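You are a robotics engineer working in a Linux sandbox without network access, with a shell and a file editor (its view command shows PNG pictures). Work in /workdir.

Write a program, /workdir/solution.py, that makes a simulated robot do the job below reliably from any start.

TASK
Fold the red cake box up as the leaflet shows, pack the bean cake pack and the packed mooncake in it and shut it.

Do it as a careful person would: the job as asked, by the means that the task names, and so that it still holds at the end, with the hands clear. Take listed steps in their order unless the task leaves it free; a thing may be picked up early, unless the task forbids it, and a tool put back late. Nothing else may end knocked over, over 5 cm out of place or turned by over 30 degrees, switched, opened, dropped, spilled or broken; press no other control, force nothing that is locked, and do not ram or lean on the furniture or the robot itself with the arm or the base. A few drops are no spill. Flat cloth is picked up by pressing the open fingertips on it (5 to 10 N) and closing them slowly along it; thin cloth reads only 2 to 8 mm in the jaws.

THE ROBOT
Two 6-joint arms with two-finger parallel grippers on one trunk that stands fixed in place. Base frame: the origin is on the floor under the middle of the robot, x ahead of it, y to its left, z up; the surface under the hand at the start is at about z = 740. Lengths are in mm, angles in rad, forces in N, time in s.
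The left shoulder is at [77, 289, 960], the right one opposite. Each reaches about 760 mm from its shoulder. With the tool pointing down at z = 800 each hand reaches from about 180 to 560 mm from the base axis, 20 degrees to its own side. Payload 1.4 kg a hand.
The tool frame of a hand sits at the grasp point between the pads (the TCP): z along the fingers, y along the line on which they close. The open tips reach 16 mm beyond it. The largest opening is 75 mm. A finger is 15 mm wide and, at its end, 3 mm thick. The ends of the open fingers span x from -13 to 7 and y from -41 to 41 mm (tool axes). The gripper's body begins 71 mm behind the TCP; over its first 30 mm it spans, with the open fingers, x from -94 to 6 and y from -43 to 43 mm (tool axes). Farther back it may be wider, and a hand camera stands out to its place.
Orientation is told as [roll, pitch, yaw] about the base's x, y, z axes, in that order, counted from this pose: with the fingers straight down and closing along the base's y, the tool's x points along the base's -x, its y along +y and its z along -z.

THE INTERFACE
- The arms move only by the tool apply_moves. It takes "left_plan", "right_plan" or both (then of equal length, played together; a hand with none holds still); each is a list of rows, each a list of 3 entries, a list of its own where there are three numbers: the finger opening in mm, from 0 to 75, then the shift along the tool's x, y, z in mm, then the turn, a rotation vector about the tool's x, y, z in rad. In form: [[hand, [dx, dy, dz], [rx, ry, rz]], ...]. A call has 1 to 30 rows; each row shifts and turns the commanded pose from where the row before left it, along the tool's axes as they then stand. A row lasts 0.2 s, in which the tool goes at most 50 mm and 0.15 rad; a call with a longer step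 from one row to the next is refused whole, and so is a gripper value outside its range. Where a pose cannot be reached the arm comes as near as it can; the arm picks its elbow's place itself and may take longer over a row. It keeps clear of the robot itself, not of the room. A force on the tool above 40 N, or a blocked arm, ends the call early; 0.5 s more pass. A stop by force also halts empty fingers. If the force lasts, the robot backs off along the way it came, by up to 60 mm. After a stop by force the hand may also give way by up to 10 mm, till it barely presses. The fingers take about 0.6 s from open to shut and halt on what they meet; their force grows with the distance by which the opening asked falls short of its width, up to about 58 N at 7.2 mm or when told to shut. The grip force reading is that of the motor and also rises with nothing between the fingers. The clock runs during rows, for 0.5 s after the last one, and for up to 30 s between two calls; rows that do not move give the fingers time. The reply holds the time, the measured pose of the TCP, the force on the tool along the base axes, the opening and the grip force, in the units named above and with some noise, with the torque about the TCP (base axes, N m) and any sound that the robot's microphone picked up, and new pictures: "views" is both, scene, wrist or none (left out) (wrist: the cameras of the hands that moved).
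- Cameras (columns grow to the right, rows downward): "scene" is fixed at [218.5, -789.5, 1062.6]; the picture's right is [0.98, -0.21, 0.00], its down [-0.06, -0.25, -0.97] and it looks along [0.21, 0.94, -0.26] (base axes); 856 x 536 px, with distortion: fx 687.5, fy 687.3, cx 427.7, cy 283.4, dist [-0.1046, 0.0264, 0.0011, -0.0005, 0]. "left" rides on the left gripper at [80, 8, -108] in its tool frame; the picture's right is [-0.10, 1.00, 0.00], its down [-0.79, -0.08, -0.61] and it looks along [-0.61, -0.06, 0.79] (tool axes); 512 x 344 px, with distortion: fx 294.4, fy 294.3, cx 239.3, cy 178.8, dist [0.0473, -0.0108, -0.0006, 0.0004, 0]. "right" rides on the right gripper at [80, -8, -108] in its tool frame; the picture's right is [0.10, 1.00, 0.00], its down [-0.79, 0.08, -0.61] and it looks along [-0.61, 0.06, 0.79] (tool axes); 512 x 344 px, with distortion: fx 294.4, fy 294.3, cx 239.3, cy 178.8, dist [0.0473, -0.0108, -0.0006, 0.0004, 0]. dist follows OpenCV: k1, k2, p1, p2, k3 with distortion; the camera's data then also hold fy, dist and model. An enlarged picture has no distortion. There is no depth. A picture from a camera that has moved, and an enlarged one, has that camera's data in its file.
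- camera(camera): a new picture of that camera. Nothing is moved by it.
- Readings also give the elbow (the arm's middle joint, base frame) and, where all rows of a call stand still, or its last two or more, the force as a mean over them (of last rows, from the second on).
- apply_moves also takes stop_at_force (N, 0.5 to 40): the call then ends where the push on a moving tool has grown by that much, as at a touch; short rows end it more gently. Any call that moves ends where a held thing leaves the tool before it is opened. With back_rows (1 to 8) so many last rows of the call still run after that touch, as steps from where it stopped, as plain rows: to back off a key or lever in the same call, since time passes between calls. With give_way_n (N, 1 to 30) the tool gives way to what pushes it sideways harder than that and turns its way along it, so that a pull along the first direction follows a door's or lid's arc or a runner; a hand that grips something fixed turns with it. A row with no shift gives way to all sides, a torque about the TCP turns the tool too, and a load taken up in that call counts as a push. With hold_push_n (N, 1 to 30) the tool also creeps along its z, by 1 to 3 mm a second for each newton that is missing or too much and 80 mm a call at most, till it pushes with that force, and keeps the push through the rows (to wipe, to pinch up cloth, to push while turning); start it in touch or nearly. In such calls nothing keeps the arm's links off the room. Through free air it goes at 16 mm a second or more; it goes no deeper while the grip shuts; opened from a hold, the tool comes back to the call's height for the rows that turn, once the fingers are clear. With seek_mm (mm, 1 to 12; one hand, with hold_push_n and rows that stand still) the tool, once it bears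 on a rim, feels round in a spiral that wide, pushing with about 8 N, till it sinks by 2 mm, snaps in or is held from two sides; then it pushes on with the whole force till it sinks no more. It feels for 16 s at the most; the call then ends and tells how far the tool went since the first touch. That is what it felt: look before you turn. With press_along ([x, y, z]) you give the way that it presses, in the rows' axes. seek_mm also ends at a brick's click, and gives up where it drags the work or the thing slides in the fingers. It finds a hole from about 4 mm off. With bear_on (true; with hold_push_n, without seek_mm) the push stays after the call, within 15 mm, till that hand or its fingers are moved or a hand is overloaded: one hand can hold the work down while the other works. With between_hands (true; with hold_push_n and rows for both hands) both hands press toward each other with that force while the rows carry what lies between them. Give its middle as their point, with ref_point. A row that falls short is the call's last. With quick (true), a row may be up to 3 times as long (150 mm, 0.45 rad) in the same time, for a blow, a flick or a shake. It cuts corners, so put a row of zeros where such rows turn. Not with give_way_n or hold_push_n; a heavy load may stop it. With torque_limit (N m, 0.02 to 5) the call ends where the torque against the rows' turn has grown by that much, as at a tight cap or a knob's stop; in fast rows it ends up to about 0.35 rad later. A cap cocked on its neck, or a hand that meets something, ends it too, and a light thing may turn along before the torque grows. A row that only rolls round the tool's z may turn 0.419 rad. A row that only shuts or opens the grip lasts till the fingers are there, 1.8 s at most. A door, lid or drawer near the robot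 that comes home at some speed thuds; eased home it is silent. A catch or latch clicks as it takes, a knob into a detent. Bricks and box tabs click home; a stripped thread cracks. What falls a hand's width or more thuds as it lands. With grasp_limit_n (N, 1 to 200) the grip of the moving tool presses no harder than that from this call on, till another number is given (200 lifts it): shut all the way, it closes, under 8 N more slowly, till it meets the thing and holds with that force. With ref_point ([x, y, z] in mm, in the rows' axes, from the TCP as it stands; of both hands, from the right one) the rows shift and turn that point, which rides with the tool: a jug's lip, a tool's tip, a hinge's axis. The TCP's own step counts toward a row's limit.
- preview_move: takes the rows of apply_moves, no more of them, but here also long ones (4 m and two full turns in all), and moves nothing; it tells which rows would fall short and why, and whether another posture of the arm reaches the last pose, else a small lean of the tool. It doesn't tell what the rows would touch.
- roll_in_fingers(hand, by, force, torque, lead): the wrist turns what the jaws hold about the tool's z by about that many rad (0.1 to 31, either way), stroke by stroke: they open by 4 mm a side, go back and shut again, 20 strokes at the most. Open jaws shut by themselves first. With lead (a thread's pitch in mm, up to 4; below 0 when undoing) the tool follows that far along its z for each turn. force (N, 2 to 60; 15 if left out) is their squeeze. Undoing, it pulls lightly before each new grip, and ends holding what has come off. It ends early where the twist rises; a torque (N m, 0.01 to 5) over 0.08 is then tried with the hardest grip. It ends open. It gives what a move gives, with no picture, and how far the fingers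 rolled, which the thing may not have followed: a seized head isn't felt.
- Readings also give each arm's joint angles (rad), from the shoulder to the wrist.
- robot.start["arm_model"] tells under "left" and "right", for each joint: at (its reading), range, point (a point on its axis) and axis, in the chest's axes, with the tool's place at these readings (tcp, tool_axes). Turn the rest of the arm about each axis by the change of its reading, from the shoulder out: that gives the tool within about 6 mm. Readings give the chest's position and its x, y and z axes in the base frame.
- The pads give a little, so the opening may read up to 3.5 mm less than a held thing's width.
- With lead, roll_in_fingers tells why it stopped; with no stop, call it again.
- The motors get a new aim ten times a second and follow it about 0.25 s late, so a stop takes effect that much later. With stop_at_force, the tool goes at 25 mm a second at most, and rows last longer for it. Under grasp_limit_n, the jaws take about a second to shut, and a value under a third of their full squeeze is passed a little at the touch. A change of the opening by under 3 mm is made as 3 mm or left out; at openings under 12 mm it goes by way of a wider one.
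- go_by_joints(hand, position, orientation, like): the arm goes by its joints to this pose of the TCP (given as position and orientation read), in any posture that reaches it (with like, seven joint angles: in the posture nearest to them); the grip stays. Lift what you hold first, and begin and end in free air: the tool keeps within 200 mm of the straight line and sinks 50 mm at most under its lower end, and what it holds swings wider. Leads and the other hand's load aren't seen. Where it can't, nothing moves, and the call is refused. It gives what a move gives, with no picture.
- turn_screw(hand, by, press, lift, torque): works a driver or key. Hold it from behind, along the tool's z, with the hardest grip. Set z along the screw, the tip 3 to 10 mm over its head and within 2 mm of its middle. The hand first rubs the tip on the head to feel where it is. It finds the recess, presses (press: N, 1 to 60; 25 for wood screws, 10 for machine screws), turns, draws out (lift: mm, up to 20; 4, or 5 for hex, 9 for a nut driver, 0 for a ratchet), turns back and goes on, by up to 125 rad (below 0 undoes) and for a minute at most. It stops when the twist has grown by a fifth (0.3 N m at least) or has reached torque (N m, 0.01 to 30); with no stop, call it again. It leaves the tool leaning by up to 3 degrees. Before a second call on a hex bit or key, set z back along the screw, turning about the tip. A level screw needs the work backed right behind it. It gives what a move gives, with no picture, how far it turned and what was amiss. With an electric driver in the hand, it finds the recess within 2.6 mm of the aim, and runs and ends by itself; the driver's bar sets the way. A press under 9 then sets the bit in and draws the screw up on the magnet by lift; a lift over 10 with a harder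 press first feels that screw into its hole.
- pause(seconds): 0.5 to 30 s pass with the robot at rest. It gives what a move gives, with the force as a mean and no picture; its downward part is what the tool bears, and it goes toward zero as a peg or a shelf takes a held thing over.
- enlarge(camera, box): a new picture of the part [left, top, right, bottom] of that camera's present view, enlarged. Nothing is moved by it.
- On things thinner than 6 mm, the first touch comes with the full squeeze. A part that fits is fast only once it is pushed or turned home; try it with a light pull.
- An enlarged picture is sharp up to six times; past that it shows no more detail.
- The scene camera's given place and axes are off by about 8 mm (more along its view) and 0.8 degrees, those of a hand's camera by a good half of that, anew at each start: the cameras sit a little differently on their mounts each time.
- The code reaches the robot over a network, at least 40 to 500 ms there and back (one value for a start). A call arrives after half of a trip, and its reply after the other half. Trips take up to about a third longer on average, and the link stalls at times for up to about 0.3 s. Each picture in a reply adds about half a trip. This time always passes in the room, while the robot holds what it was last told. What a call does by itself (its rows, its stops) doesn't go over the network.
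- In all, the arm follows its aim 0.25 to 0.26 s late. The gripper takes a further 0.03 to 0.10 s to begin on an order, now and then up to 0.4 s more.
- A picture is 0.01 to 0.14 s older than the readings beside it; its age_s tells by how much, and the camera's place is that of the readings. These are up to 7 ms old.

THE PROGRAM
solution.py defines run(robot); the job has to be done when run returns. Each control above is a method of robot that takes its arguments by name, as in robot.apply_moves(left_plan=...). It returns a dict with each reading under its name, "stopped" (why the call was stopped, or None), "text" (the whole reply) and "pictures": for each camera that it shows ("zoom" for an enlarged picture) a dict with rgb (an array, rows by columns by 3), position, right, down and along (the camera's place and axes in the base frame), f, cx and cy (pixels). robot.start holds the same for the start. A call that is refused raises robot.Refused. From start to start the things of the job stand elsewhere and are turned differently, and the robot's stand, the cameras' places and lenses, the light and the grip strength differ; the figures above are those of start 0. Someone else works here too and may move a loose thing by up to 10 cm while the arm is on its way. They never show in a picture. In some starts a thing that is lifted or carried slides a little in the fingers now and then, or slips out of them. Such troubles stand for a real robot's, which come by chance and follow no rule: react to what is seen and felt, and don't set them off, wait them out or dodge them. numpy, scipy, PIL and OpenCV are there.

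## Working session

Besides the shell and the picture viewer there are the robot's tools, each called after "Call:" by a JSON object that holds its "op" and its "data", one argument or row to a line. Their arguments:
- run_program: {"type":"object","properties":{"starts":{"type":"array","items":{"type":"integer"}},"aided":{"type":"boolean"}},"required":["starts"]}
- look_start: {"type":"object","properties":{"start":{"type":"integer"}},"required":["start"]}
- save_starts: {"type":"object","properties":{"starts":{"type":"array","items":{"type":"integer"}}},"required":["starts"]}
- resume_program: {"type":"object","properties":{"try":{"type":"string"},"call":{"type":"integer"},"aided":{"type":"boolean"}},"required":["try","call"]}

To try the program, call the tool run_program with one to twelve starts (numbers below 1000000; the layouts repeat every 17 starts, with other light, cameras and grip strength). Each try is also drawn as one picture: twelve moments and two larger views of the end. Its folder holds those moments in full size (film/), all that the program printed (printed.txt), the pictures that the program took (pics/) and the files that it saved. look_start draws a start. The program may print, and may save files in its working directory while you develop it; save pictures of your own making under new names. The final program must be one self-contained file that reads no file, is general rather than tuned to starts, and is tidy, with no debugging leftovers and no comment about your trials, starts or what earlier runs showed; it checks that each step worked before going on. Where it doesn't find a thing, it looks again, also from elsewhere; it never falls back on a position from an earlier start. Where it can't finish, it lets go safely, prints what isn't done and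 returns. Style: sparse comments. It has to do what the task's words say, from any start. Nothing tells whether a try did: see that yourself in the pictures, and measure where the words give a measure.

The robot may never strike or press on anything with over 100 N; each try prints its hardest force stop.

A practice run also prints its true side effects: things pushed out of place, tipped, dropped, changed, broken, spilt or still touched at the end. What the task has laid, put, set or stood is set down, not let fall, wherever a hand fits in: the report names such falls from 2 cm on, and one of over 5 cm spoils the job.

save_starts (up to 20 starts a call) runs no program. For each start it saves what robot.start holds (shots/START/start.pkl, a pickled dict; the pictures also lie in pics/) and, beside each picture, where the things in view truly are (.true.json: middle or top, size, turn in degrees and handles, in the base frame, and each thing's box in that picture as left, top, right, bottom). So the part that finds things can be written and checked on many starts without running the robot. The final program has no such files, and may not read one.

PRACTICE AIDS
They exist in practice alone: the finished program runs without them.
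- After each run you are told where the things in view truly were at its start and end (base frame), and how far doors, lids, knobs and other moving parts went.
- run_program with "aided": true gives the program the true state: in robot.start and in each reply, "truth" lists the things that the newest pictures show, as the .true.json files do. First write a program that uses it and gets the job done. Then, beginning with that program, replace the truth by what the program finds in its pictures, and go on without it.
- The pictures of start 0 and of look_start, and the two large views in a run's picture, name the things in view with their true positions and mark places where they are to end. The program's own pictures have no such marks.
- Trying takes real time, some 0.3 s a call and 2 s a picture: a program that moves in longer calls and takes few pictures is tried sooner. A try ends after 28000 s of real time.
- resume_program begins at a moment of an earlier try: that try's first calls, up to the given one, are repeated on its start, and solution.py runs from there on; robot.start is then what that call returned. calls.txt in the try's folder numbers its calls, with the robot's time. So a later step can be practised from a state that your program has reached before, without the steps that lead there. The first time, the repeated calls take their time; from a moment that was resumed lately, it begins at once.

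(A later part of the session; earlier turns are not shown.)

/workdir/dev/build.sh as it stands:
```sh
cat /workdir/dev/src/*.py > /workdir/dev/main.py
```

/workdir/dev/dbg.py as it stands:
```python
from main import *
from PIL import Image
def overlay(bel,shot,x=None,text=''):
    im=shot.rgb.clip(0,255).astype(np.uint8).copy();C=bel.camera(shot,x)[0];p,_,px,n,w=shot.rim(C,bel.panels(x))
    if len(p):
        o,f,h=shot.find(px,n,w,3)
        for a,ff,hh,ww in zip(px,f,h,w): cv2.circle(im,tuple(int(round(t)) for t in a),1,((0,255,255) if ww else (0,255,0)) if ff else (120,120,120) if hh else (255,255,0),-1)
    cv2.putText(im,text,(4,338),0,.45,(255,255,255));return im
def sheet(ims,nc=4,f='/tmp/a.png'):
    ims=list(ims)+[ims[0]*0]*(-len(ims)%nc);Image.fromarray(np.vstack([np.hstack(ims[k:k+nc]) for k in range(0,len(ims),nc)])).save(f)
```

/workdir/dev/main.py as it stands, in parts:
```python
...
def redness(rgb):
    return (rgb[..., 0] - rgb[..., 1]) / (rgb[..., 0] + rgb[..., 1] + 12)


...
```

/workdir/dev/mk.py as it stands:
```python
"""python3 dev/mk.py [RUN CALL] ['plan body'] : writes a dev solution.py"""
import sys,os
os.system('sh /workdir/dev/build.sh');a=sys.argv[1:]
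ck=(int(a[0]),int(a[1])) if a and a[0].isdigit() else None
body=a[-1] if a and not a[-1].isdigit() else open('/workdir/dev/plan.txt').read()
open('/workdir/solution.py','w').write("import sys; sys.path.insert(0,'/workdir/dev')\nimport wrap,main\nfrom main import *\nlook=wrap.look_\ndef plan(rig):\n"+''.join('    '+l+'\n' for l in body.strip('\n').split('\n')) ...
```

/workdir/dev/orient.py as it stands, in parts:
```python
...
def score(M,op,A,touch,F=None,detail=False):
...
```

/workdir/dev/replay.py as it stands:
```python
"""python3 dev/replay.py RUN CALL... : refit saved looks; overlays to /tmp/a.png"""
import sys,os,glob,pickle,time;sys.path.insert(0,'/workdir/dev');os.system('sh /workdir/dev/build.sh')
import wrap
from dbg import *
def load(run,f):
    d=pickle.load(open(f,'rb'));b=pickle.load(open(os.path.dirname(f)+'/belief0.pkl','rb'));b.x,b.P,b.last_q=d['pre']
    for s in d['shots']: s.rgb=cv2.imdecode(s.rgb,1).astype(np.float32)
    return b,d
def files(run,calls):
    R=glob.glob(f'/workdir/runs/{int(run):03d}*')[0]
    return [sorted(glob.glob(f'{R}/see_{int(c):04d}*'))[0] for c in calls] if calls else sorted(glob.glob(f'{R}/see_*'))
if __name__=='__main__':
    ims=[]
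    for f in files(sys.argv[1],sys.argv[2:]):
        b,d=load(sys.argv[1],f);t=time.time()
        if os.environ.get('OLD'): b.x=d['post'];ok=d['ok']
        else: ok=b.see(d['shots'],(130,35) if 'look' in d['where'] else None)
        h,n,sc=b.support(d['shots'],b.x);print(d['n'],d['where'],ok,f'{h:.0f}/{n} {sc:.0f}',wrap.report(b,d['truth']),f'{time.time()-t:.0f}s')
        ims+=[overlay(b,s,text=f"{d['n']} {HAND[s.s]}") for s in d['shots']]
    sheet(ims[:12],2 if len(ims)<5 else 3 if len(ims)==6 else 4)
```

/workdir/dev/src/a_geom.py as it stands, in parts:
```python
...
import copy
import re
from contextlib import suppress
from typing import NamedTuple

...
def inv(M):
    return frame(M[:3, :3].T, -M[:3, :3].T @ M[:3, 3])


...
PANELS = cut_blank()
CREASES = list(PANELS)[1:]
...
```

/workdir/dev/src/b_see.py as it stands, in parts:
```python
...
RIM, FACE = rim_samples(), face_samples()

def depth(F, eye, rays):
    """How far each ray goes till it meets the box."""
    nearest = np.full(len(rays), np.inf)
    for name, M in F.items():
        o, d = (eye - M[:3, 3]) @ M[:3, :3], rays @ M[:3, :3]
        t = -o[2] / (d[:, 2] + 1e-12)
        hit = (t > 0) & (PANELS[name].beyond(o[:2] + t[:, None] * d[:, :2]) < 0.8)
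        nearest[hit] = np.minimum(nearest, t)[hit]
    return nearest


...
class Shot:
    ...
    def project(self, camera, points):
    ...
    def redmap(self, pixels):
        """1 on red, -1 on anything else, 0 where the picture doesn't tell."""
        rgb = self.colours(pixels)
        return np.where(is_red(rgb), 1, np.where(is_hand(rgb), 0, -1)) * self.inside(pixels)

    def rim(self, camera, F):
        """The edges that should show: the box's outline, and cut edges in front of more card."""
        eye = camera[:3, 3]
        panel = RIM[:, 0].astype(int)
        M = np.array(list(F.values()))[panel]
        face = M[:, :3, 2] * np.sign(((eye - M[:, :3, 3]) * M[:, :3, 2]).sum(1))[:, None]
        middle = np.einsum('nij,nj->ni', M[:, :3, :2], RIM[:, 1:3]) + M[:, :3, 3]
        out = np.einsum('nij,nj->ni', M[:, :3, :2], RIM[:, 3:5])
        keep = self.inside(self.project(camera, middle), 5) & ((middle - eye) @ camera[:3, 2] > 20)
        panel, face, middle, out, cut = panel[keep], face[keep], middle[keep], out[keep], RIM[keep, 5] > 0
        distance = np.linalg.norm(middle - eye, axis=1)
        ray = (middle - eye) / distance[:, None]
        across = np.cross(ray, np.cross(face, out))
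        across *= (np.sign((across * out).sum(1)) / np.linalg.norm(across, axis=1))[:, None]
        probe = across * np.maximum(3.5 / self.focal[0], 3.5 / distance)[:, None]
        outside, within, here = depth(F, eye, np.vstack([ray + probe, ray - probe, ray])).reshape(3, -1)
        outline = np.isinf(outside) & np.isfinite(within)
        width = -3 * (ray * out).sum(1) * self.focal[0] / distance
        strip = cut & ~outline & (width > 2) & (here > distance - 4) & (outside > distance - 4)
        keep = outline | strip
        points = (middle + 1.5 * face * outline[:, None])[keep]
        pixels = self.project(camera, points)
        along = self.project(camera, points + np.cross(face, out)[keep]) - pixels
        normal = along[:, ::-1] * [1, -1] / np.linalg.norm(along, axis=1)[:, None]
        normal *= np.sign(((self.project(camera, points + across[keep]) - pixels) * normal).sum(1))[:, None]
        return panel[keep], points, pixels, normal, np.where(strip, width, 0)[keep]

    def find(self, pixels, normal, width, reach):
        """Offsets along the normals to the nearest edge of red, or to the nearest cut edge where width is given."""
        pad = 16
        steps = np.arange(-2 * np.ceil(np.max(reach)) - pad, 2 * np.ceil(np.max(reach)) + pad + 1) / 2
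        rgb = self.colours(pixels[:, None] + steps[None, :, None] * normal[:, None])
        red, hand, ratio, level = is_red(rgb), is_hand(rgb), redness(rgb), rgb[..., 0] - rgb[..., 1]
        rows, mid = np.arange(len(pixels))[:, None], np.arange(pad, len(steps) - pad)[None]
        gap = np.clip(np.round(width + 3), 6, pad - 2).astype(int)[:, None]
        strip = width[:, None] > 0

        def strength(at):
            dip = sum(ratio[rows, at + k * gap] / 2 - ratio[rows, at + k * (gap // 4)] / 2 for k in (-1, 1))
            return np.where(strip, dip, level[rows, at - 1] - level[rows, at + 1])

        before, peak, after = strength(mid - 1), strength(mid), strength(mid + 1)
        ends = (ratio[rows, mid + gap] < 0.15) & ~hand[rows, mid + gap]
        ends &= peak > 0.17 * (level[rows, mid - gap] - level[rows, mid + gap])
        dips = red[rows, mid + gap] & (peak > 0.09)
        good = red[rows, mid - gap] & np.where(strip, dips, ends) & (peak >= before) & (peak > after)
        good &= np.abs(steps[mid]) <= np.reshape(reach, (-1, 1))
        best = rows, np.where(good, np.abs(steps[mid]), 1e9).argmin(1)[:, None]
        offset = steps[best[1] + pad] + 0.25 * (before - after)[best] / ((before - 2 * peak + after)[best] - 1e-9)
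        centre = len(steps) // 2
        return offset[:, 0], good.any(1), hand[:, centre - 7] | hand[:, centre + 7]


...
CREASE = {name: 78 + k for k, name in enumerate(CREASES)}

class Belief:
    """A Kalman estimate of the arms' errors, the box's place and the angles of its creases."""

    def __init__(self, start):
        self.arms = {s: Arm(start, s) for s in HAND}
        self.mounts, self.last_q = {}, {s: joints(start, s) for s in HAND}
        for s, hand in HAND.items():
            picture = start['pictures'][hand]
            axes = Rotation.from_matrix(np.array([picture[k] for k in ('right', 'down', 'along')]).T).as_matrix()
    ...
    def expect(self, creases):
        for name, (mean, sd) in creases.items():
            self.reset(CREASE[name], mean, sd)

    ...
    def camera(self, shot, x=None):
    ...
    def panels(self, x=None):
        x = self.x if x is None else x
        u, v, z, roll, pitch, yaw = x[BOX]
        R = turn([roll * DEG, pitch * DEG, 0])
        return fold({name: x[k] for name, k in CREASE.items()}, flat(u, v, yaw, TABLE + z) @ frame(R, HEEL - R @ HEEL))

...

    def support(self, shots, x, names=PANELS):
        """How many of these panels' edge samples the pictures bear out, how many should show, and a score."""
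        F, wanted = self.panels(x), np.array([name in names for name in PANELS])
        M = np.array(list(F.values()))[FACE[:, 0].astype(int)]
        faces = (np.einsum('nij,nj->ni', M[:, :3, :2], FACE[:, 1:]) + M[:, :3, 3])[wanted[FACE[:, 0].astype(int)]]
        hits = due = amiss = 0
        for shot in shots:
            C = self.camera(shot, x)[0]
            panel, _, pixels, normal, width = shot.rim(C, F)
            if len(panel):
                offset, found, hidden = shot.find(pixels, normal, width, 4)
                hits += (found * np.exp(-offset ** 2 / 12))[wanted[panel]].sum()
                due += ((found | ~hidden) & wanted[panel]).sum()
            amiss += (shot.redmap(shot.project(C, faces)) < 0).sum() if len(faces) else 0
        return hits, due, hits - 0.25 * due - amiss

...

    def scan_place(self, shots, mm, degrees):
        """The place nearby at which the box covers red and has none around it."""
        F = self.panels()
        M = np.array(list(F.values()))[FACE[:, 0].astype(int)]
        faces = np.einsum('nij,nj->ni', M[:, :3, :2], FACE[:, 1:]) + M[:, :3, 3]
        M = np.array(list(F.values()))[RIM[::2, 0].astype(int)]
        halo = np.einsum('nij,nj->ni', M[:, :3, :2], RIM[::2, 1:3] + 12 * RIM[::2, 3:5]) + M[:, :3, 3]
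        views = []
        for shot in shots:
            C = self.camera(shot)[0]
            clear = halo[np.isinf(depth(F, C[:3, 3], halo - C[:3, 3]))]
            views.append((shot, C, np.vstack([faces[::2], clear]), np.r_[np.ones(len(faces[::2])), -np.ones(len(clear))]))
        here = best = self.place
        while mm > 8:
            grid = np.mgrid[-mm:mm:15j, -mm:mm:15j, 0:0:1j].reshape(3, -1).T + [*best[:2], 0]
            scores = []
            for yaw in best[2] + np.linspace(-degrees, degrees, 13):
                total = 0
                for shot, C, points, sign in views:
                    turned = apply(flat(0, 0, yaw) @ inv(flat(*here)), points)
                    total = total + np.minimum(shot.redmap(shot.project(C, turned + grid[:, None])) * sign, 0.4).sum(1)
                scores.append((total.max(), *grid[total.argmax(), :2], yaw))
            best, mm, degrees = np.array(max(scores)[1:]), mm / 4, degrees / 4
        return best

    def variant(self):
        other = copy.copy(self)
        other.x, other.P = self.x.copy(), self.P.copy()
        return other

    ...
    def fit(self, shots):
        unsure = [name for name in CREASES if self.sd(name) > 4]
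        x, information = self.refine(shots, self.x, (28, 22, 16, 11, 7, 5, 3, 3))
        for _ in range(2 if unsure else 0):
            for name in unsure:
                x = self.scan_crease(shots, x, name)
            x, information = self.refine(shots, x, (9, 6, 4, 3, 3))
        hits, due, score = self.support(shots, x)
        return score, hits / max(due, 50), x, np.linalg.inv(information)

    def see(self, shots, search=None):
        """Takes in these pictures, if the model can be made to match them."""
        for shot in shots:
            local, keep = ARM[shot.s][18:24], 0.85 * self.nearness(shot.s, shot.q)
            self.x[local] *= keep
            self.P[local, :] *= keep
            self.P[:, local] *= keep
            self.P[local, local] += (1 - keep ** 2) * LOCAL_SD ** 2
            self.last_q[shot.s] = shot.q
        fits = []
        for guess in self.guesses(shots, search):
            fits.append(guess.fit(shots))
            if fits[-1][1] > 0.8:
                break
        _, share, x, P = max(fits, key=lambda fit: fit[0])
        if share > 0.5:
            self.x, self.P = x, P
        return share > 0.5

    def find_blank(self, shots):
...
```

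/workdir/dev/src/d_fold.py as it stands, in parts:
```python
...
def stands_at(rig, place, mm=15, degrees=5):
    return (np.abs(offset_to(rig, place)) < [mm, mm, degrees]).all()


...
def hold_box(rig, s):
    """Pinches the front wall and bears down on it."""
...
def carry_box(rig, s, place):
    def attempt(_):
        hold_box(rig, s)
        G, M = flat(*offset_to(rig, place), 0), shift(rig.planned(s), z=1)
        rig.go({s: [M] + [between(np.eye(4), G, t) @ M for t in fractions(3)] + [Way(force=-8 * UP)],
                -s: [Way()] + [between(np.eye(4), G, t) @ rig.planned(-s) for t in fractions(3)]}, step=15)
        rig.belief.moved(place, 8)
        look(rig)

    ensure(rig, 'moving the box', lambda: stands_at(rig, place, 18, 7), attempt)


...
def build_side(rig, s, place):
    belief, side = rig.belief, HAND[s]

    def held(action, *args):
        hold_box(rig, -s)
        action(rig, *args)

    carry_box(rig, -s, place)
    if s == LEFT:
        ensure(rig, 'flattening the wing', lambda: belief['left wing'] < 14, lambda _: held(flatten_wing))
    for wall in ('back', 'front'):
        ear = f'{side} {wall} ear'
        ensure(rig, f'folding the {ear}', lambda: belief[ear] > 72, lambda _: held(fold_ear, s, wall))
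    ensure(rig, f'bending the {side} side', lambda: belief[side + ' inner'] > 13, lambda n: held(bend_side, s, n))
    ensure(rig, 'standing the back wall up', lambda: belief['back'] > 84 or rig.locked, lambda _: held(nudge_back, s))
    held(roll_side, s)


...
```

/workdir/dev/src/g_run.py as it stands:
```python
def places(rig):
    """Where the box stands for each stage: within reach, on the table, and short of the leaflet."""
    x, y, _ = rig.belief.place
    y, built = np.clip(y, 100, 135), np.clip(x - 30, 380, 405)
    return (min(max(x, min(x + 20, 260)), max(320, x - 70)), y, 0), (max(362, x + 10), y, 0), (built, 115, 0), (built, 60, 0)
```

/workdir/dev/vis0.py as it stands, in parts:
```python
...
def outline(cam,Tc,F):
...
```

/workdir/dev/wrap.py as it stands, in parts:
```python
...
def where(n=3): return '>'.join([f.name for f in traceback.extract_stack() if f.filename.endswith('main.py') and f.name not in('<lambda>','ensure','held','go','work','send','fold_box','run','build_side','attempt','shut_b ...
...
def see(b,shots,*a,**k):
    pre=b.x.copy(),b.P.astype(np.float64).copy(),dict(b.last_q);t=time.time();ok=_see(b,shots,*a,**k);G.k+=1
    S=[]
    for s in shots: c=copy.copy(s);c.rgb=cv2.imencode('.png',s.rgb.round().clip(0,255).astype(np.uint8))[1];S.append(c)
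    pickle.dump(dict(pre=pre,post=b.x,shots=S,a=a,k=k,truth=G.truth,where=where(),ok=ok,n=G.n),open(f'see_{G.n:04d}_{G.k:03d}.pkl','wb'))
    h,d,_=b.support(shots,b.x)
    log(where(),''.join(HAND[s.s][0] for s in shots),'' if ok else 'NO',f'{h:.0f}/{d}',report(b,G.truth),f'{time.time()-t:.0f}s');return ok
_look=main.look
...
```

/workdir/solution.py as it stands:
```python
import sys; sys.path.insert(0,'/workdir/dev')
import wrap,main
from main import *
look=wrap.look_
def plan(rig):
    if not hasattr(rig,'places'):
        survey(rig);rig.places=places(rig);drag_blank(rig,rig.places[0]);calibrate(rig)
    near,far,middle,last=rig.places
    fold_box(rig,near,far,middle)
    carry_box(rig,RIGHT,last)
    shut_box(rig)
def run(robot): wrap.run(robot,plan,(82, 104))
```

```bash
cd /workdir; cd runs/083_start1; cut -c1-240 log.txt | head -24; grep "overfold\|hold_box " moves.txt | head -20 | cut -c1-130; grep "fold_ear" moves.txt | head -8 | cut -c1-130
```

```text
110 drag_blank>shove>look lr  483/532 [350 111  -9] d[ 0 -9 -1] front:24 back:19? lwin:27 0s
116 drag_blank>shove>look lr  521/562 [325 116  -1] d[ 1 -7 -1] front:25 back:20? lwin:27 0s
118 bend_back>glance l  80/129 [324 116  -1] d[ 0 -7 -1] front:25 back:20 lid:-2 lwin:27 0s
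126 bend_back>look lr  521/559 [326 115  -4] d[-0 -8 -2] front:25 back:26? lwin:29? 3s
132 drag_blank>shove>look lr  489/542 [377 113   2] d[-1 -9 -1] front:25 back:24? lid:-3? lwin:29 0s
147 raise_front>look lr  486/548 [382 114  -2] d[-0 -9 -2] front:85 back:24? lid:-3? lfe:-23 lwin:28? rfe:-22 5s
163 raise_back>look lr  464/605 [376 115  -0] d[-2 -9 -1] front:85? back:88? lfe:-22 lbe:-22 lwin:23 rfe:-22 rbe:-22? 14s
169 hold_box>look lr  411/449 [375 115  -0] d[ 0 -9 -1] front:89 back:87 lfe:-21 lbe:-22 lwin:23 rfe:-22 rbe:-21? 1s
175 fold_ear>look lr  330/370 [374 115   0] d[-1 -8 -1] front:89 back:76 lfe:-21 lbe:-22 lwin:23 rfe:-22 rbe:72~6(85) 4s
178 fold_ear>look lr  309/344 [374 115   0] d[-1 -8 -1] front:89 back:75 lfe:-21 lbe:-22 lwin:23 rfe:-22 rbe:74~6(85) 1s
181 fold_ear>look lr  338/386 [373 116   0] d[-2 -7 -1] front:89 back:75 lfe:-21 lbe:-22 lwin:23 rfe:-22 rbe:75~6(85) 1s
184 fold_ear>look lr  290/331 [373 116  -0] d[-2 -7 -1] front:89 back:75 lfe:-21 lbe:-22 lwin:23? rfe:-22 rbe:75~5(85) 1s
186    !! fold_ear None None ["right hand out of reach, approached as far as the arm can row 15 (row 15: the arm would meet the robot's body; short by 18.0 mm and 0.0 rad)"]
195 look lr  398/488 [374 115  -1] d[-2 -9 -2] front:89? back:75? lfe:-21 lbe:-22 lwin:23 rfe:-22 rbe:81~3(85) 1s
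201 hold_box>look lr  315/349 [370 117  -0] d[-2 -7 -1] front:90 back:75 lfe:-21 lbe:-22 lwin:23 rfe:-22 rbe:81~3(85) 1s
202    !! fold_ear None None ["right hand out of reach, approached as far as the arm can row 14 (row 14: the arm would meet the robot's body; short by 7.0 mm and 0.0 rad)"]
211 look lr  410/498 [371 115  -1] d[-1 -9 -2] front:90? back:75? lfe:-21 lbe:-22 lwin:23 rfe:-22 rbe:82(85) 0s
217 hold_box>look lr  333/359 [370 115  -0] d[ 0 -9 -1] front:90 back:75 lfe:-21 lbe:-22 lwin:23 rfe:-22 rbe:81(85) 1s
218    !! fold_ear None None ["right hand out of reach, approached as far as the arm can row 15 (row 15: the arm would meet the robot's body; short by 25.0 mm and 0.0 rad)"]
227 look lr  446/536 [368 115  -0] d[-2 -9 -1] front:89? back:75? lfe:-21 lbe:-22 lwin:23 rfe:-22 rbe:82(85) 0s
233 hold_box>look lr  369/397 [365 115  -1] d[ 0 -8 -2] front:90 back:75 lfe:-20 lbe:-22 lwin:24 rfe:-22 rbe:82(85) 1s
234    !! fold_ear None None ["right hand out of reach, approached as far as the arm can row 15 (row 15: the arm would meet the robot's body; short by 23.0 mm and 0.0 rad)"]
243 look lr  412/495 [365 114  -1] d[ 0 -9 -1] front:90? back:75? lfe:-20 lbe:-22 lwin:24 rfe:-22 rbe:82(85) 0s
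138 raise_front>overfold l[-23.  47.  33.] w[-21.  45.  34.] F[ 7.5 -1.5 -5.2] o0.0 r[ 19. -56.   6.] w[ 18. -55.   5.] F[ -1.9  -
139 raise_front>overfold l[-20.  47.  31.] w[-18.  45.  30.] F[  8.2  -0.8 -11.5] o0.0 r[ 18. -55.   5.] w[ 18. -55.   5.] F[ -0.3
140 raise_front>overfold l[-19.  47.  29.] w[-17.  45.  27.] F[  6.7  -0.5 -14. ] o0.0 r[ 18. -56.   5.] w[ 18. -55.   5.] F[ -0.2
141 raise_front>overfold l[-17.  47.  28.] w[-15.  45.  25.] F[  8.4  -1.2 -18. ] o0.0 r[ 18. -55.   5.] w[ 18. -55.   5.] F[  0.2
142 raise_front>overfold l[-16.  47.  26.] w[-15.  45.  24.] F[  8.1  -2.1 -20.5] o0.0 r[ 19. -56.   5.] w[ 18. -55.   5.] F[ -1. 
153 raise_back>overfold l[13. 51. 46.] w[23. 50. 34.] F[-4.6 -2.1 -7.8] o0.0 r[ -17. -127.    4.] w[ -15. -125.    5.] F[ -0.8   0
154 raise_back>overfold l[10. 51. 44.] w[22. 50. 32.] F[-2.8 -0.4 -9.4] o0.0 r[ -17. -127.    4.] w[ -15. -125.    5.] F[  0.6   0
155 raise_back>overfold l[10. 51. 41.] w[20. 50. 30.] F[ -4.6  -0.  -11.5] o0.0 r[ -18. -126.    4.] w[ -15. -125.    5.] F[  0.9 
156 raise_back>overfold l[ 8. 51. 40.] w[19. 50. 29.] F[ -6.5  -0.8 -14.2] o0.0 r[ -18. -126.    4.] w[ -15. -125.    5.] F[  0.4 
157 raise_back>overfold l[ 7. 51. 38.] w[19. 50. 27.] F[ -6.    0.2 -16.2] o0.0 r[ -18. -127.    4.] w[ -15. -125.    5.] F[  0.8 
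158 raise_back>overfold l[ 5. 51. 35.] w[18. 50. 26.] F[ -5.2  -0.6 -17.1] o0.0 r[ -17. -127.    4.] w[ -15. -125.    5.] F[  0.3 
164 hold_box l[-64.  45.  37.] w[-62.  46.  38.] F[-0.6 -0.7 -1. ] o50.0
166 hold_box l[-62.  46.  36.] w[-62.  46.  37.] F[  1.4  -1.6 -11.2] o2.0
196 hold_box l[-63.  45.  38.] w[-62.  46.  38.] F[-1.  -1.1 -1.4] o49.6
198 hold_box l[-62.  46.  37.] w[-62.  46.  37.] F[  0.   -1.2 -11.8] o2.0
212 hold_box l[-63.  43.  37.] w[-62.  46.  38.] F[-0.2 -0.4 -1.2] o50.0
214 hold_box l[-62.  45.  36.] w[-62.  46.  37.] F[  1.1  -0.2 -11.7] o2.0
228 hold_box l[-64.  43.  37.] w[-62.  46.  38.] F[ 0.9 -0.5 -1.2] o50.0
230 hold_box l[-63.  44.  36.] w[-62.  46.  37.] F[  1.2   0.4 -11.8] o2.0
170 fold_ear r[ 100. -122.   20.] w[  97. -121.   16.] F[-1.7  0.9  0.6] o0.0
171 fold_ear r[ 56. -47.  29.] w[ 43. -44.  22.] F[ 2.3  1.8 -2.1] o0.0
172 fold_ear r[  21. -200.  133.] w[  20. -200.  130.] F[ 1.2 -1.   1.2] o0.0
173 fold_ear>look r[ -69. -186.  215.] w[ -70. -187.  213.] F[0.3 0.2 0. ] o75.1
176 fold_ear>look r[  40. -208.  228.] w[  36. -209.  227.] F[3.5 2.8 2.7] o75.1
179 fold_ear>look r[ -82. -173.  178.] w[ -82. -174.  175.] F[-2.6 -2.2  0.7] o75.1
182 fold_ear>look r[  15. -192.  137.] w[  15. -191.  136.] F[2.6 0.4 0.1] o75.1
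185 fold_ear>look r[ -68. -189.  216.] w[ -69. -188.  213.] F[1.3 2.4 2.3] o75.1
```

```bash
cd /workdir; OLD=1 python3 dev/replay.py 83 175 178 181 184 163 195 | cut -c1-60
```

```text
175 fold_ear>look True 331/371 219 [374 115   0] d[-1 -8 -1]
178 fold_ear>look True 303/346 209 [374 115   0] d[-1 -8 -1]
181 fold_ear>look True 321/393 207 [373 116   0] d[-2 -7 -1]
184 fold_ear>look True 289/332 200 [373 116  -0] d[-2 -7 -1]
163 raise_back>look True 465/602 296 [376 115  -0] d[-2 -9 -
195 look True 392/488 231 [374 115  -1] d[-2 -9 -2] front:89
```

View /tmp/a.png

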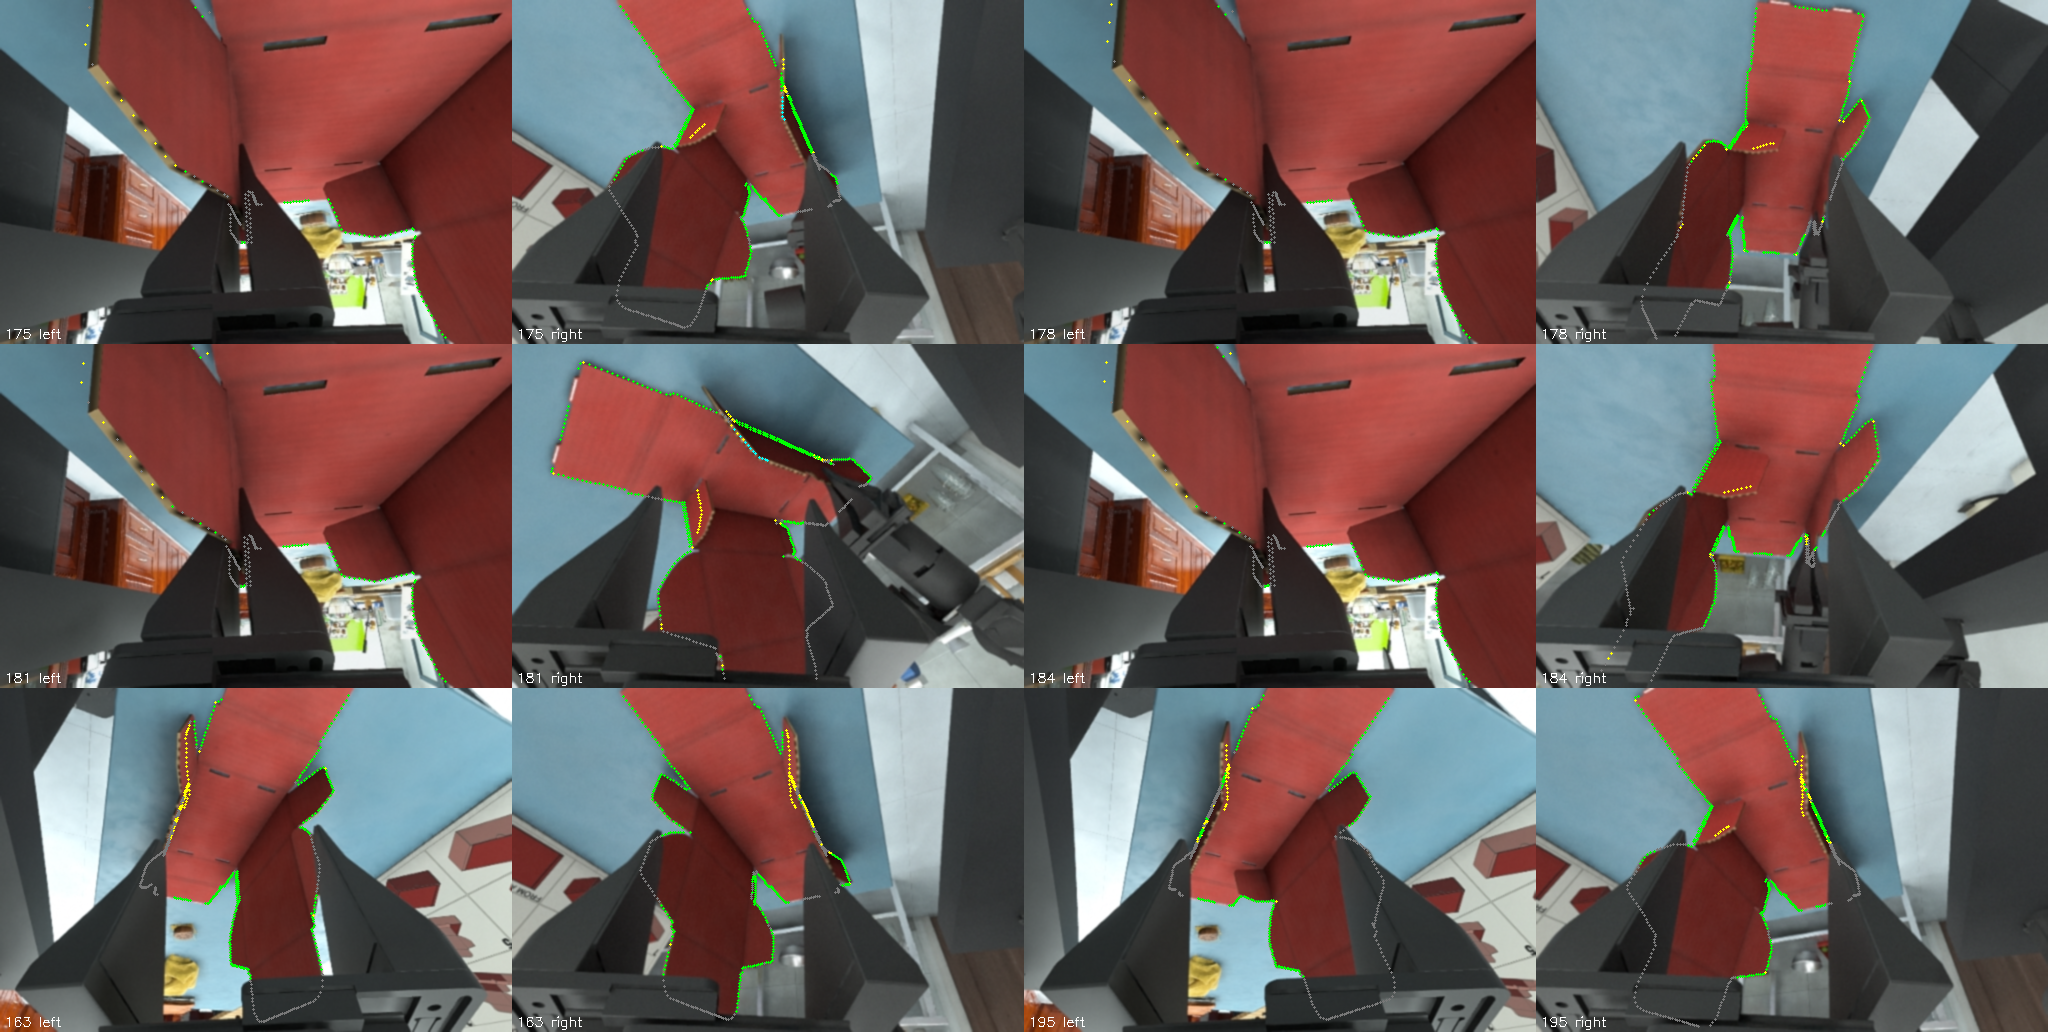

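```bash
cd /workdir; cat > /tmp/t7.py <<'EOF'
import sys;sys.path.insert(0,'/workdir/dev')
from replay import *
rows=[]
for c,k,box in((178,1,(150,80,330,200)),(163,0,(120,20,300,140)),(181,1,(120,90,300,210))):
    b,d=load(83,files(83,[c])[0]);rgb=d['shots'][k].rgb[box[1]:box[3],box[0]:box[2]]
    R,G,B=rgb.transpose(2,0,1);t=(G-B)/(R+G+12)
    g=lambda a:np.repeat(np.clip(a,0,255)[...,None],3,2)
    rows+=[cv2.resize(a.clip(0,255).astype(np.uint8),None,fx=2.5,fy=2.5,interpolation=cv2.INTER_CUBIC) for a in(rgb,g(100+t*1000),g(redness(rgb)*500))]
    if c==178: print(np.round(rgb[62:78,70]).astype(int).tolist())
sheet(rows,3)
EOF
python3 /tmp/t7.py
```

```text
[[156, 52, 47], [156, 52, 46], [155, 51, 45], [156, 52, 46], [158, 53, 48], [157, 53, 48], [156, 53, 47], [154, 55, 47], [151, 63, 51], [149, 77, 61], [136, 81, 62], [112, 65, 48], [101, 50, 38], [103, 45, 37], [106, 44, 38], [108, 44, 39]]
```

View /tmp/a.png

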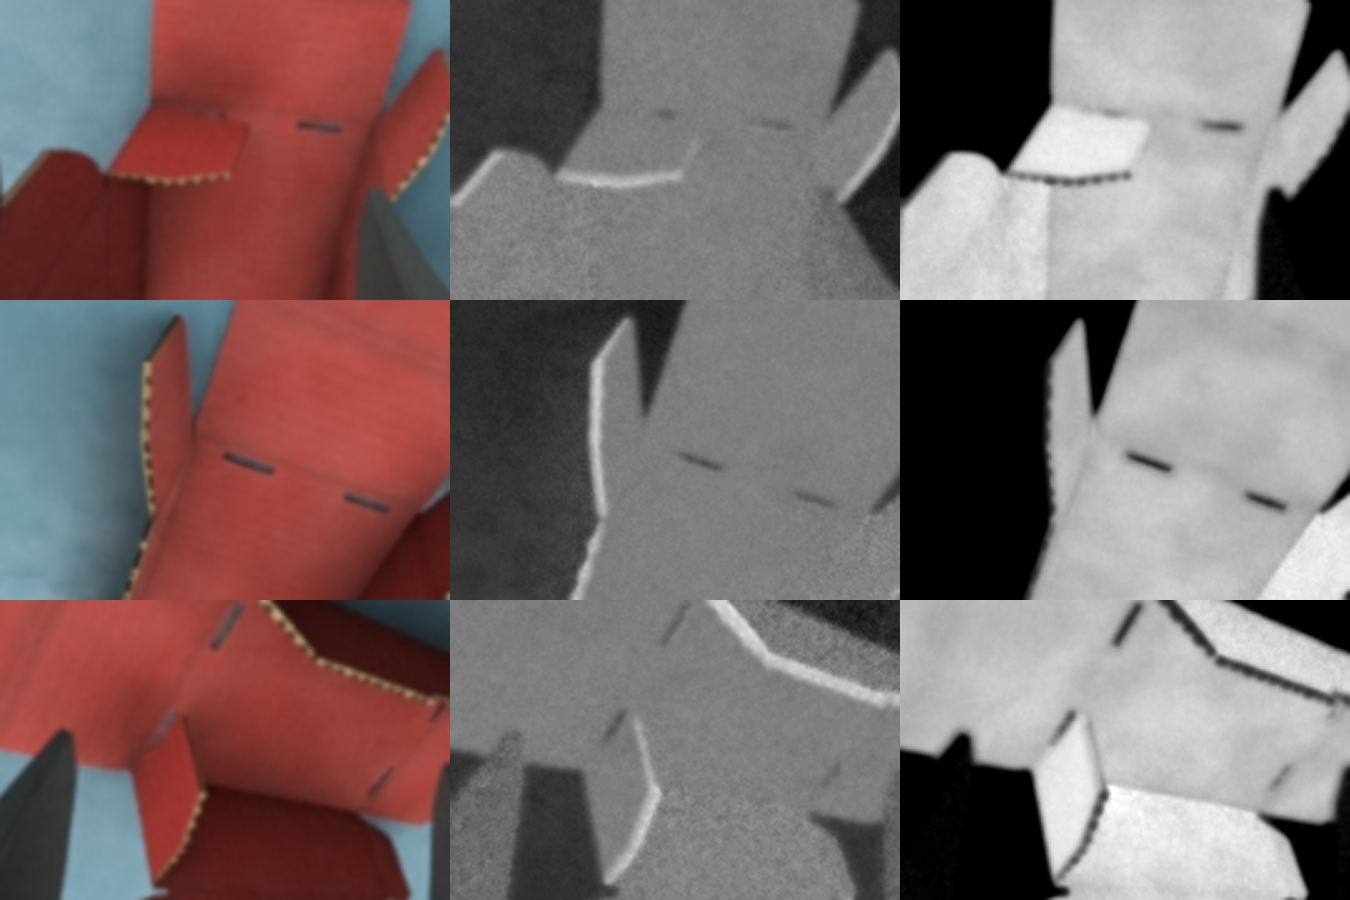

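```bash
cd /workdir; python3 - <<'EOF'
p='/workdir/dev/src/b_see.py';s=open(p).read()
s=s.replace('''        strip = cut & ~outline & (width > 2) & (here > distance - 4) & (outside > distance - 4)
        keep = outline | strip
        points = (middle + 1.5 * face * outline[:, None])[keep]''','''        strip = cut & (width > np.where(outline, 2.1, 1.3)) & (here > distance - 4) & (outside > distance - 4)
        keep = outline | strip
        points = (middle + 1.5 * face * ~strip[:, None])[keep]''')
s=s.replace('''"""The edges that should show: the box's outline, and cut edges in front of more card."""''','''"""The edges that should show: the outline of the red, and the brown strips where the card is cut."""''')
s=s.replace('''        rows, mid = np.arange(len(pixels))[:, None], np.arange(pad, len(steps) - pad)[None]
        gap = np.clip(np.round(width + 3), 6, pad - 2).astype(int)[:, None]
''','''        brown = (rgb[..., 1] - rgb[..., 2]) / (rgb[..., 0] + rgb[..., 1] + 12)
        rows, mid = np.arange(len(pixels))[:, None], np.arange(pad, len(steps) - pad)[None]
        gap = np.clip(np.round(width + 3), 6, pad - 2).astype(int)[:, None]
''')
s=s.replace('''            dip = sum(ratio[rows, at + k * gap] / 2 - ratio[rows, at + k * (gap // 4)] / 2 for k in (-1, 1))
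            return np.where(strip, dip,''','''            ridge = sum(brown[rows, at + k * (gap // 4)] - brown[rows, at + k * gap] for k in (-1, 1))
            return np.where(strip, ridge,''')
s=s.replace('''        dips = red[rows, mid + gap] & (peak > 0.09)
        good = red[rows, mid - gap] & np.where(strip, dips, ends) & (peak >= before) & (peak > after)
''','''        stands_out = brown[rows, mid] - np.maximum(brown[rows, mid - gap], brown[rows, mid + gap]) > 0.022
        stands_out &= (peak > 0.06) & (rgb[rows, mid, 0] > rgb[rows, mid, 1])
        good = np.where(strip, stands_out, red[rows, mid - gap] & ends) & (peak >= before) & (peak > after)
''')
open(p,'w').write(s)
EOF
python3 dev/replay.py 83 175 163 147 169 195 126 | cut -c1-200;  python3 dev/replay.py 82 116 62 70| cut -c1-200; python3 dev/replay.py 83 175 163 >/dev/null
```

```text
175 fold_ear>look True 358/408 235 [374 115   0] d[-1 -8 -1] front:89 back:75 lfe:-21 lbe:-22 lwin:23 rfe:-22 rbe:90(85) 4s
163 raise_back>look True 463/634 286 [377 115  -0] d[-1 -9 -1] front:85? back:88? lfe:-22 lbe:-22 lwin:23 rfe:-22 rbe:-22? 13s
147 raise_front>look True 519/592 347 [382 114  -2] d[-0 -9 -2] front:84 back:24? lid:-3? lfe:-22 lwin:28? rfe:-21 5s
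169 hold_box>look True 422/471 289 [375 115   0] d[ 0 -9 -1] front:88 back:87 lfe:-21 lbe:-22 lwin:23 rfe:-22 rbe:-21? 1s
195 look True 413/556 237 [374 115  -1] d[-2 -9 -2] front:89? back:75? lfe:-21 lbe:-22 lwin:23 rfe:-22 rbe:81~3(85) 4s
126 bend_back>look True 520/559 376 [326 115  -4] d[-0 -8 -2] front:25 back:26? lwin:29? 4s
116 raise_front>look True 533/600 362 [392  97 -26] d[-2 -8 -2] tilt17 T17 front:78 back:19 lfe:-7 lwin:27? rfe:-8 12s
62 bend_wing>lift_edge>glance True 50/77 31 [334 114  -1] d[-0 -8 -1] 0s
70 bend_wing>look True 576/594 425 [334 114  -1] d[ 0 -8 -1] lwin:16? 2s
```

View /tmp/a.png

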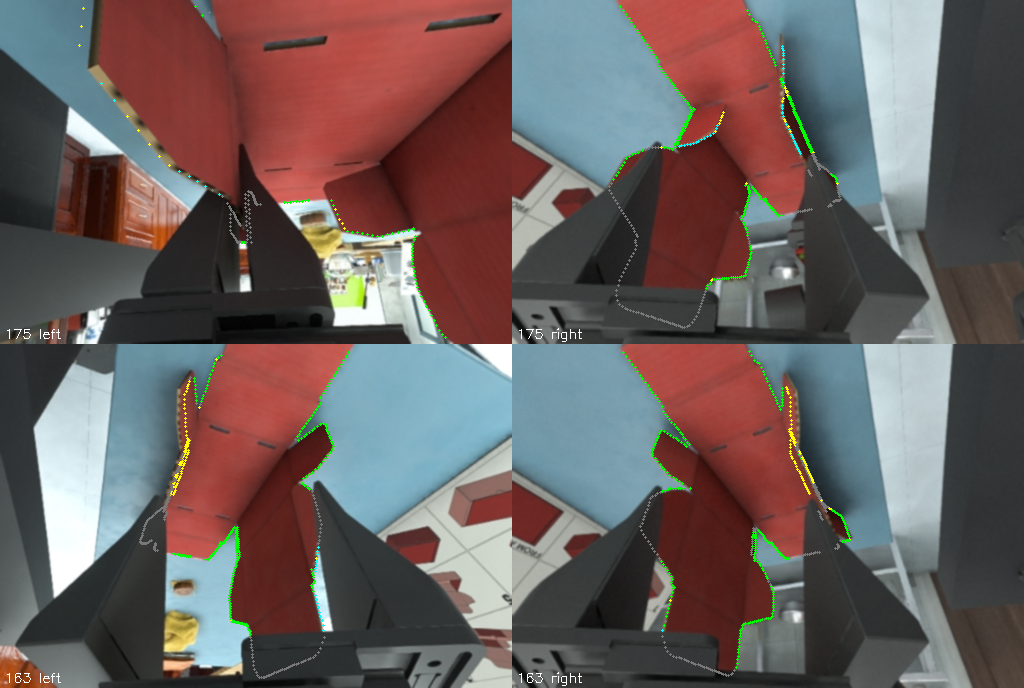

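```bash
cd /workdir; python3 - <<'EOF'
p='/workdir/dev/src/b_see.py';s=open(p).read()
a=s.index('    def support(');b=s.index('    def scan_place')
s=s[:a]+'''    def support(self, shots, x):
        """For each panel: how many edge samples the pictures bear out, how many should show, and a score."""
        F, count = self.panels(x), len(PANELS)
        faces, hits, due, amiss = placed(F, FACE), np.zeros(count), np.zeros(count), np.zeros(count)
        for shot in shots:
            C = self.camera(shot, x)[0]
            panel, _, pixels, normal, width = shot.rim(C, F)
            if len(panel):
                offset, found, hidden = shot.find(pixels, normal, width, 4)
                hits += np.bincount(panel, found * np.exp(-offset ** 2 / 12), count)
                due += np.bincount(panel, found | ~hidden, count)
            amiss += np.bincount(FACE[:, 0], shot.redmap(shot.project(C, faces)) < 0, count)
        return hits, due, hits - 0.25 * due - amiss

    def scan_crease(self, shots, x, name):
        k, sd = CREASE[name], self.sd(name)
        angles = np.arange(max(self.x[k] - 2.6 * sd, -45), min(self.x[k] + 2.6 * sd, 180), 1.2 if name in ('back', 'lid') else 2.5)
        trials = np.tile(x, (len(angles) + 1, 1))
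        trials[1:, k] = angles
        scores = [self.support(shots, trial)[2].sum() - 0.7 * ((trial[k] - self.x[k]) / sd) ** 2 for trial in trials]
        return trials[np.argmax(scores)]

'''+s[b:]
s=s.replace('''        M = np.array(list(F.values()))[FACE[:, 0].astype(int)]
        faces = np.einsum('nij,nj->ni', M[:, :3, :2], FACE[:, 1:]) + M[:, :3, 3]
        M = np.array(list(F.values()))[RIM[::2, 0].astype(int)]
        halo = np.einsum('nij,nj->ni', M[:, :3, :2], RIM[::2, 1:3] + 12 * RIM[::2, 3:5]) + M[:, :3, 3]
''','''        faces, halo = placed(F, FACE), placed(F, np.c_[RIM[::2, 0], RIM[::2, 1:3] + 12 * RIM[::2, 3:5]])
''')
s=s.replace('''def depth(F''','''def placed(F, samples):
    M = np.array(list(F.values()))[samples[:, 0].astype(int)]
    return np.einsum('nij,nj->ni', M[:, :3, :2], samples[:, 1:3]) + M[:, :3, 3]


def borne_by(crease):
    """Which panels move with this crease."""
    moved = {crease}
    for name, panel in PANELS.items():
        if panel.parent in moved:
            moved.add(name)
    return np.array([name in moved for name in PANELS])


def depth(F''')
s=s.replace("middle = np.einsum('nij,nj->ni', M[:, :3, :2], RIM[:, 1:3]) + M[:, :3, 3]\n        out = np.einsum('nij,nj->ni', M[:, :3, :2], RIM[:, 3:5])","middle, out = placed(F, RIM), np.einsum('nij,nj->ni', M[:, :3, :2], RIM[:, 3:5])")
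s=s.replace('''        hits, due, score = self.support(shots, x)
        return score, hits / max(due, 50), x, np.linalg.inv(information)
''','''        hits, due, score = self.support(shots, x)
        amiss = [name for name in CREASES if name not in unsure and hits @ borne_by(name) < 0.6 * (due @ borne_by(name)) - 5]
        return Fit(score.sum(), hits.sum() / max(due.sum(), 50), x, np.linalg.inv(information), self, amiss)
''')
s=s.replace('''            if fits[-1][1] > 0.8:
                break
        _, share, x, P = max(fits, key=lambda fit: fit[0])
        if share > 0.5:
            self.x, self.P = x, P
        return share > 0.5
''','''            if fits[-1].share > 0.7:
                break
        best = max(fits, key=lambda fit: fit.score)
        if search and best.amiss:
            guess = best.guess.variant()
            guess.expect({name: (guess[name], 12) for name in best.amiss})
            other = guess.fit(shots)
            best = other if other.score > best.score + 8 else best
        if best.share > 0.5:
            self.x, self.P = best.x, best.P
        return best.share > 0.5
''')
s=s.replace('''class Belief:''','''Fit = namedtuple('Fit', 'score share x P guess amiss')


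class Belief:''')
open(p,'w').write(s)
p='/workdir/dev/src/a_geom.py';s=open(p).read()
s=s.replace("import re\nfrom contextlib","import re\nfrom collections import namedtuple\nfrom contextlib")
open(p,'w').write(s)
for p in('/workdir/dev/wrap.py','/workdir/dev/replay.py'):
    s=open(p).read()
    s=s.replace("h,d,_=b.support(shots,b.x)","h,d,_=np.sum(b.support(shots,b.x),1)").replace("h,n,sc=b.support(d['shots'],b.x)","h,n,sc=np.sum(b.support(d['shots'],b.x),1)").replace("{h:.0f}/{d}","{h:.0f}/{d:.0f}").replace("{h:.0f}/{n} ","{h:.0f}/{n:.0f} ")
    open(p,'w').write(s)
p='/workdir/dev/src/d_fold.py';s=open(p).read()
s=s.replace('''        hold_box(rig, -s)
        action(rig, *args)

    carry_box(rig, -s, place)
''','''        carry_box(rig, -s, place)
        hold_box(rig, -s)
        action(rig, *args)

''').replace("stands_at(rig, place, 18, 7)","stands_at(rig, place, 12, 7)").replace("belief[ear] > 72","belief[ear] > 74")
open(p,'w').write(s)
p='/workdir/dev/src/g_run.py';s=open(p).read()
s=s.replace("np.clip(x - 30, 380, 405)","max(x - 30, 400)")
open(p,'w').write(s)
EOF
python3 dev/replay.py 83 163 195 147 | cut -c1-200; python3 dev/replay.py 82 116 | cut -c1-200
```

```text
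163 raise_back>look True 493/540 321 [377 115  -0] d[-1 -9 -1] front:77? back:88? lfe:-21 lbe:-22 lwin:24 rfe:-22 rbe:-22? 14s
195 look True 469/536 309 [374 115  -1] d[-2 -9 -2] front:85? back:75? lfe:-22 lbe:-22 lwin:23 rfe:-22 rbe:81~3(85) 5s
147 raise_front>look True 517/593 345 [382 114  -2] d[-0 -9 -2] front:84 back:24? lid:-3? lfe:-22 lwin:28? rfe:-21 4s
116 raise_front>look True 535/600 364 [392  97 -26] d[-2 -8 -2] tilt17 T17 front:78 back:19 lfe:-7 lwin:27? rfe:-8 9s
```

```bash
cd /workdir; python3 dev/mk.py 83 163 "
middle,last=(400,115,0),(400,60,0)
for s in (RIGHT, LEFT): ensure(rig, f'locking the {HAND[s]} side', lambda: s in rig.locked, lambda _: build_side(rig, s, middle),2)
carry_box(rig,RIGHT,last)
shut_box(rig)"
```

```text
(no output)
```

Call:
{"op": "resume_program", "data": {
  "try": "083_start1",
  "call": 163,
  "aided": true
}}

```text
start 1: the program ran to its end; ended at 902 s after 200 calls; force stops 0; side effects: none; picture: runs/084_start1/film.png
truly, at the start (base frame, mm): red cake box middle [379.0, 122.0, 741.0], turned -80.0 degrees; bean cake pack middle [292.0, -196.0, 750.0], turned 46.0 degrees; red cake box inside top [383.0, 123.0, 743.0], turned -80.0 degrees; packed mooncake middle [425.0, -250.0, 751.0], turned -151.0 degrees; red cake box left outer wall middle [359.0, 243.0, 741.0], turned to 0.0 degrees (shut 90.0, open 0.0); red cake box front wall middle [286.0, 106.0, 741.0], turned to 0.0 degrees (shut 90.0, open 0.0); red cake box left front ear middle [268.0, 217.0, 741.0], turned to -0.0 degrees (shut 90.0, open 0.0); red cake box left wall top middle [353.0, 280.0, 741.0], turned to 0.0 degrees (shut 90.0, open 0.0); red cake box back wall middle [474.0, 138.0, 741.0], turned to -0.0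 degrees (shut 90.0, open 0.0); red cake box left back ear middle [453.0, 249.0, 741.0], turned to 0.0 degrees (shut 90.0, open 0.0); red cake box left inner wall middle [347.0, 316.0, 741.0], turned to 0.0 degrees (shut 90.0, open 0.0); red cake box right outer wall middle [400.0, 1.0, 741.0], turned to 0.0 degrees (shut 90.0, open 0.0); red cake box right front ear middle [305.0, -5.0, 741.0], turned to -0.0 degrees (shut 90.0, open 0.0); red cake box right back ear middle [491.0, 27.0, 741.0], turned to 0.0 degrees (shut 90.0, open 0.0); red cake box right wall top middle [406.0, -36.0, 741.0], turned to 0.0 degrees (shut 90.0, open 0.0); red cake box left lid wing middle [550.0, 255.0, 741.0], turned to 0.0 degrees (shut 90.0, open 0.0)
truly, at the end (base frame, mm): red cake box middle [381.0, 61.0, 741.0], turned -80.0 degrees; bean cake pack middle [292.0, -196.0, 750.0], turned 46.0 degrees; red cake box inside top [385.0, 62.0, 743.0], turned -80.0 degrees; packed mooncake middle [425.0, -250.0, 751.0], turned -151.0 degrees; red cake box right lid wing middle [419.0, -15.0, 863.0], turned to 80.8 degrees (shut 90.0, open 0.0); red cake box left lid wing middle [389.0, 144.0, 863.0], turned to 81.9 degrees (shut 90.0, open 0.0); red cake box right wall top middle [397.0, -23.0, 809.0], turned to 92.3 degrees (shut 90.0, open 0.0); red cake box left wall top middle [366.0, 145.0, 809.0], turned to 90.6 degrees (shut 90.0, open 0.0); red cake box tuck flap middle [386.0, 62.0, 933.0], turned to 66.1 degrees (shut 90.0, open 0.0); red cake box right outer wall middle [397.0, -26.0, 776.0], turned to 89.6 degrees (shut 90.0, open 0.0); red cake box left outer wall middle [365.0, 148.0, 776.0], turned to 89.6 degrees (shut 90.0, open 0.0); red cake box right inner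 wall middle [396.0, -19.0, 776.0], turned to 87.1 degrees (shut 90.0, open 0.0); red cake box left inner wall middle [367.0, 141.0, 776.0], turned to 88.8 degrees (shut 90.0, open 0.0); red cake box lid middle [428.0, 69.0, 868.0], turned to 11.1 degrees (shut 90.0, open 0.0); red cake box front wall middle [321.0, 50.0, 775.0], turned to 89.6 degrees (shut 90.0, open 0.0); red cake box back wall middle [441.0, 72.0, 776.0], turned to 91.0 degrees (shut 90.0, open 0.0)
truly, parts that move: red cake box left outer wall turns from 90 (shut) to 0 (open) degrees: 0 at the start, 0 to 90.4 on the way, 89.6 at the end; red cake box front wall turns from 90 (shut) to 0 (open) degrees: 0 at the start, 0 to 150.4 on the way, 89.6 at the end; red cake box left front ear turns from 90 (shut) to 0 (open) degrees: -0 at the start, -39 to 172 on the way, 89.5 at the end; red cake box left wall top turns from 90 (shut) to 0 (open) degrees: 0 at the start, 0 to 99.8 on the way, 90.6 at the end; red cake box back wall turns from 90 (shut) to 0 (open) degrees: -0 at the start, -0 to 151.5 on the way, 91 at the end; red cake box left back ear turns from 90 (shut) to 0 (open) degrees: 0 at the start, -37.5 to 157.5 on the way, 89.6 at the end; red cake box left inner wall turns from 90 (shut) to 0 (open) degrees: 0 at the start, -0.1 to 106.2 on the way, 88.8 at the end; red cake box right outer wall turns from 90 (shut) to 0 (open) degrees: 0 at the start, 0 to 90.4 on the way, 89.6 at the end
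calls 363 t 901.5 real 1309
```

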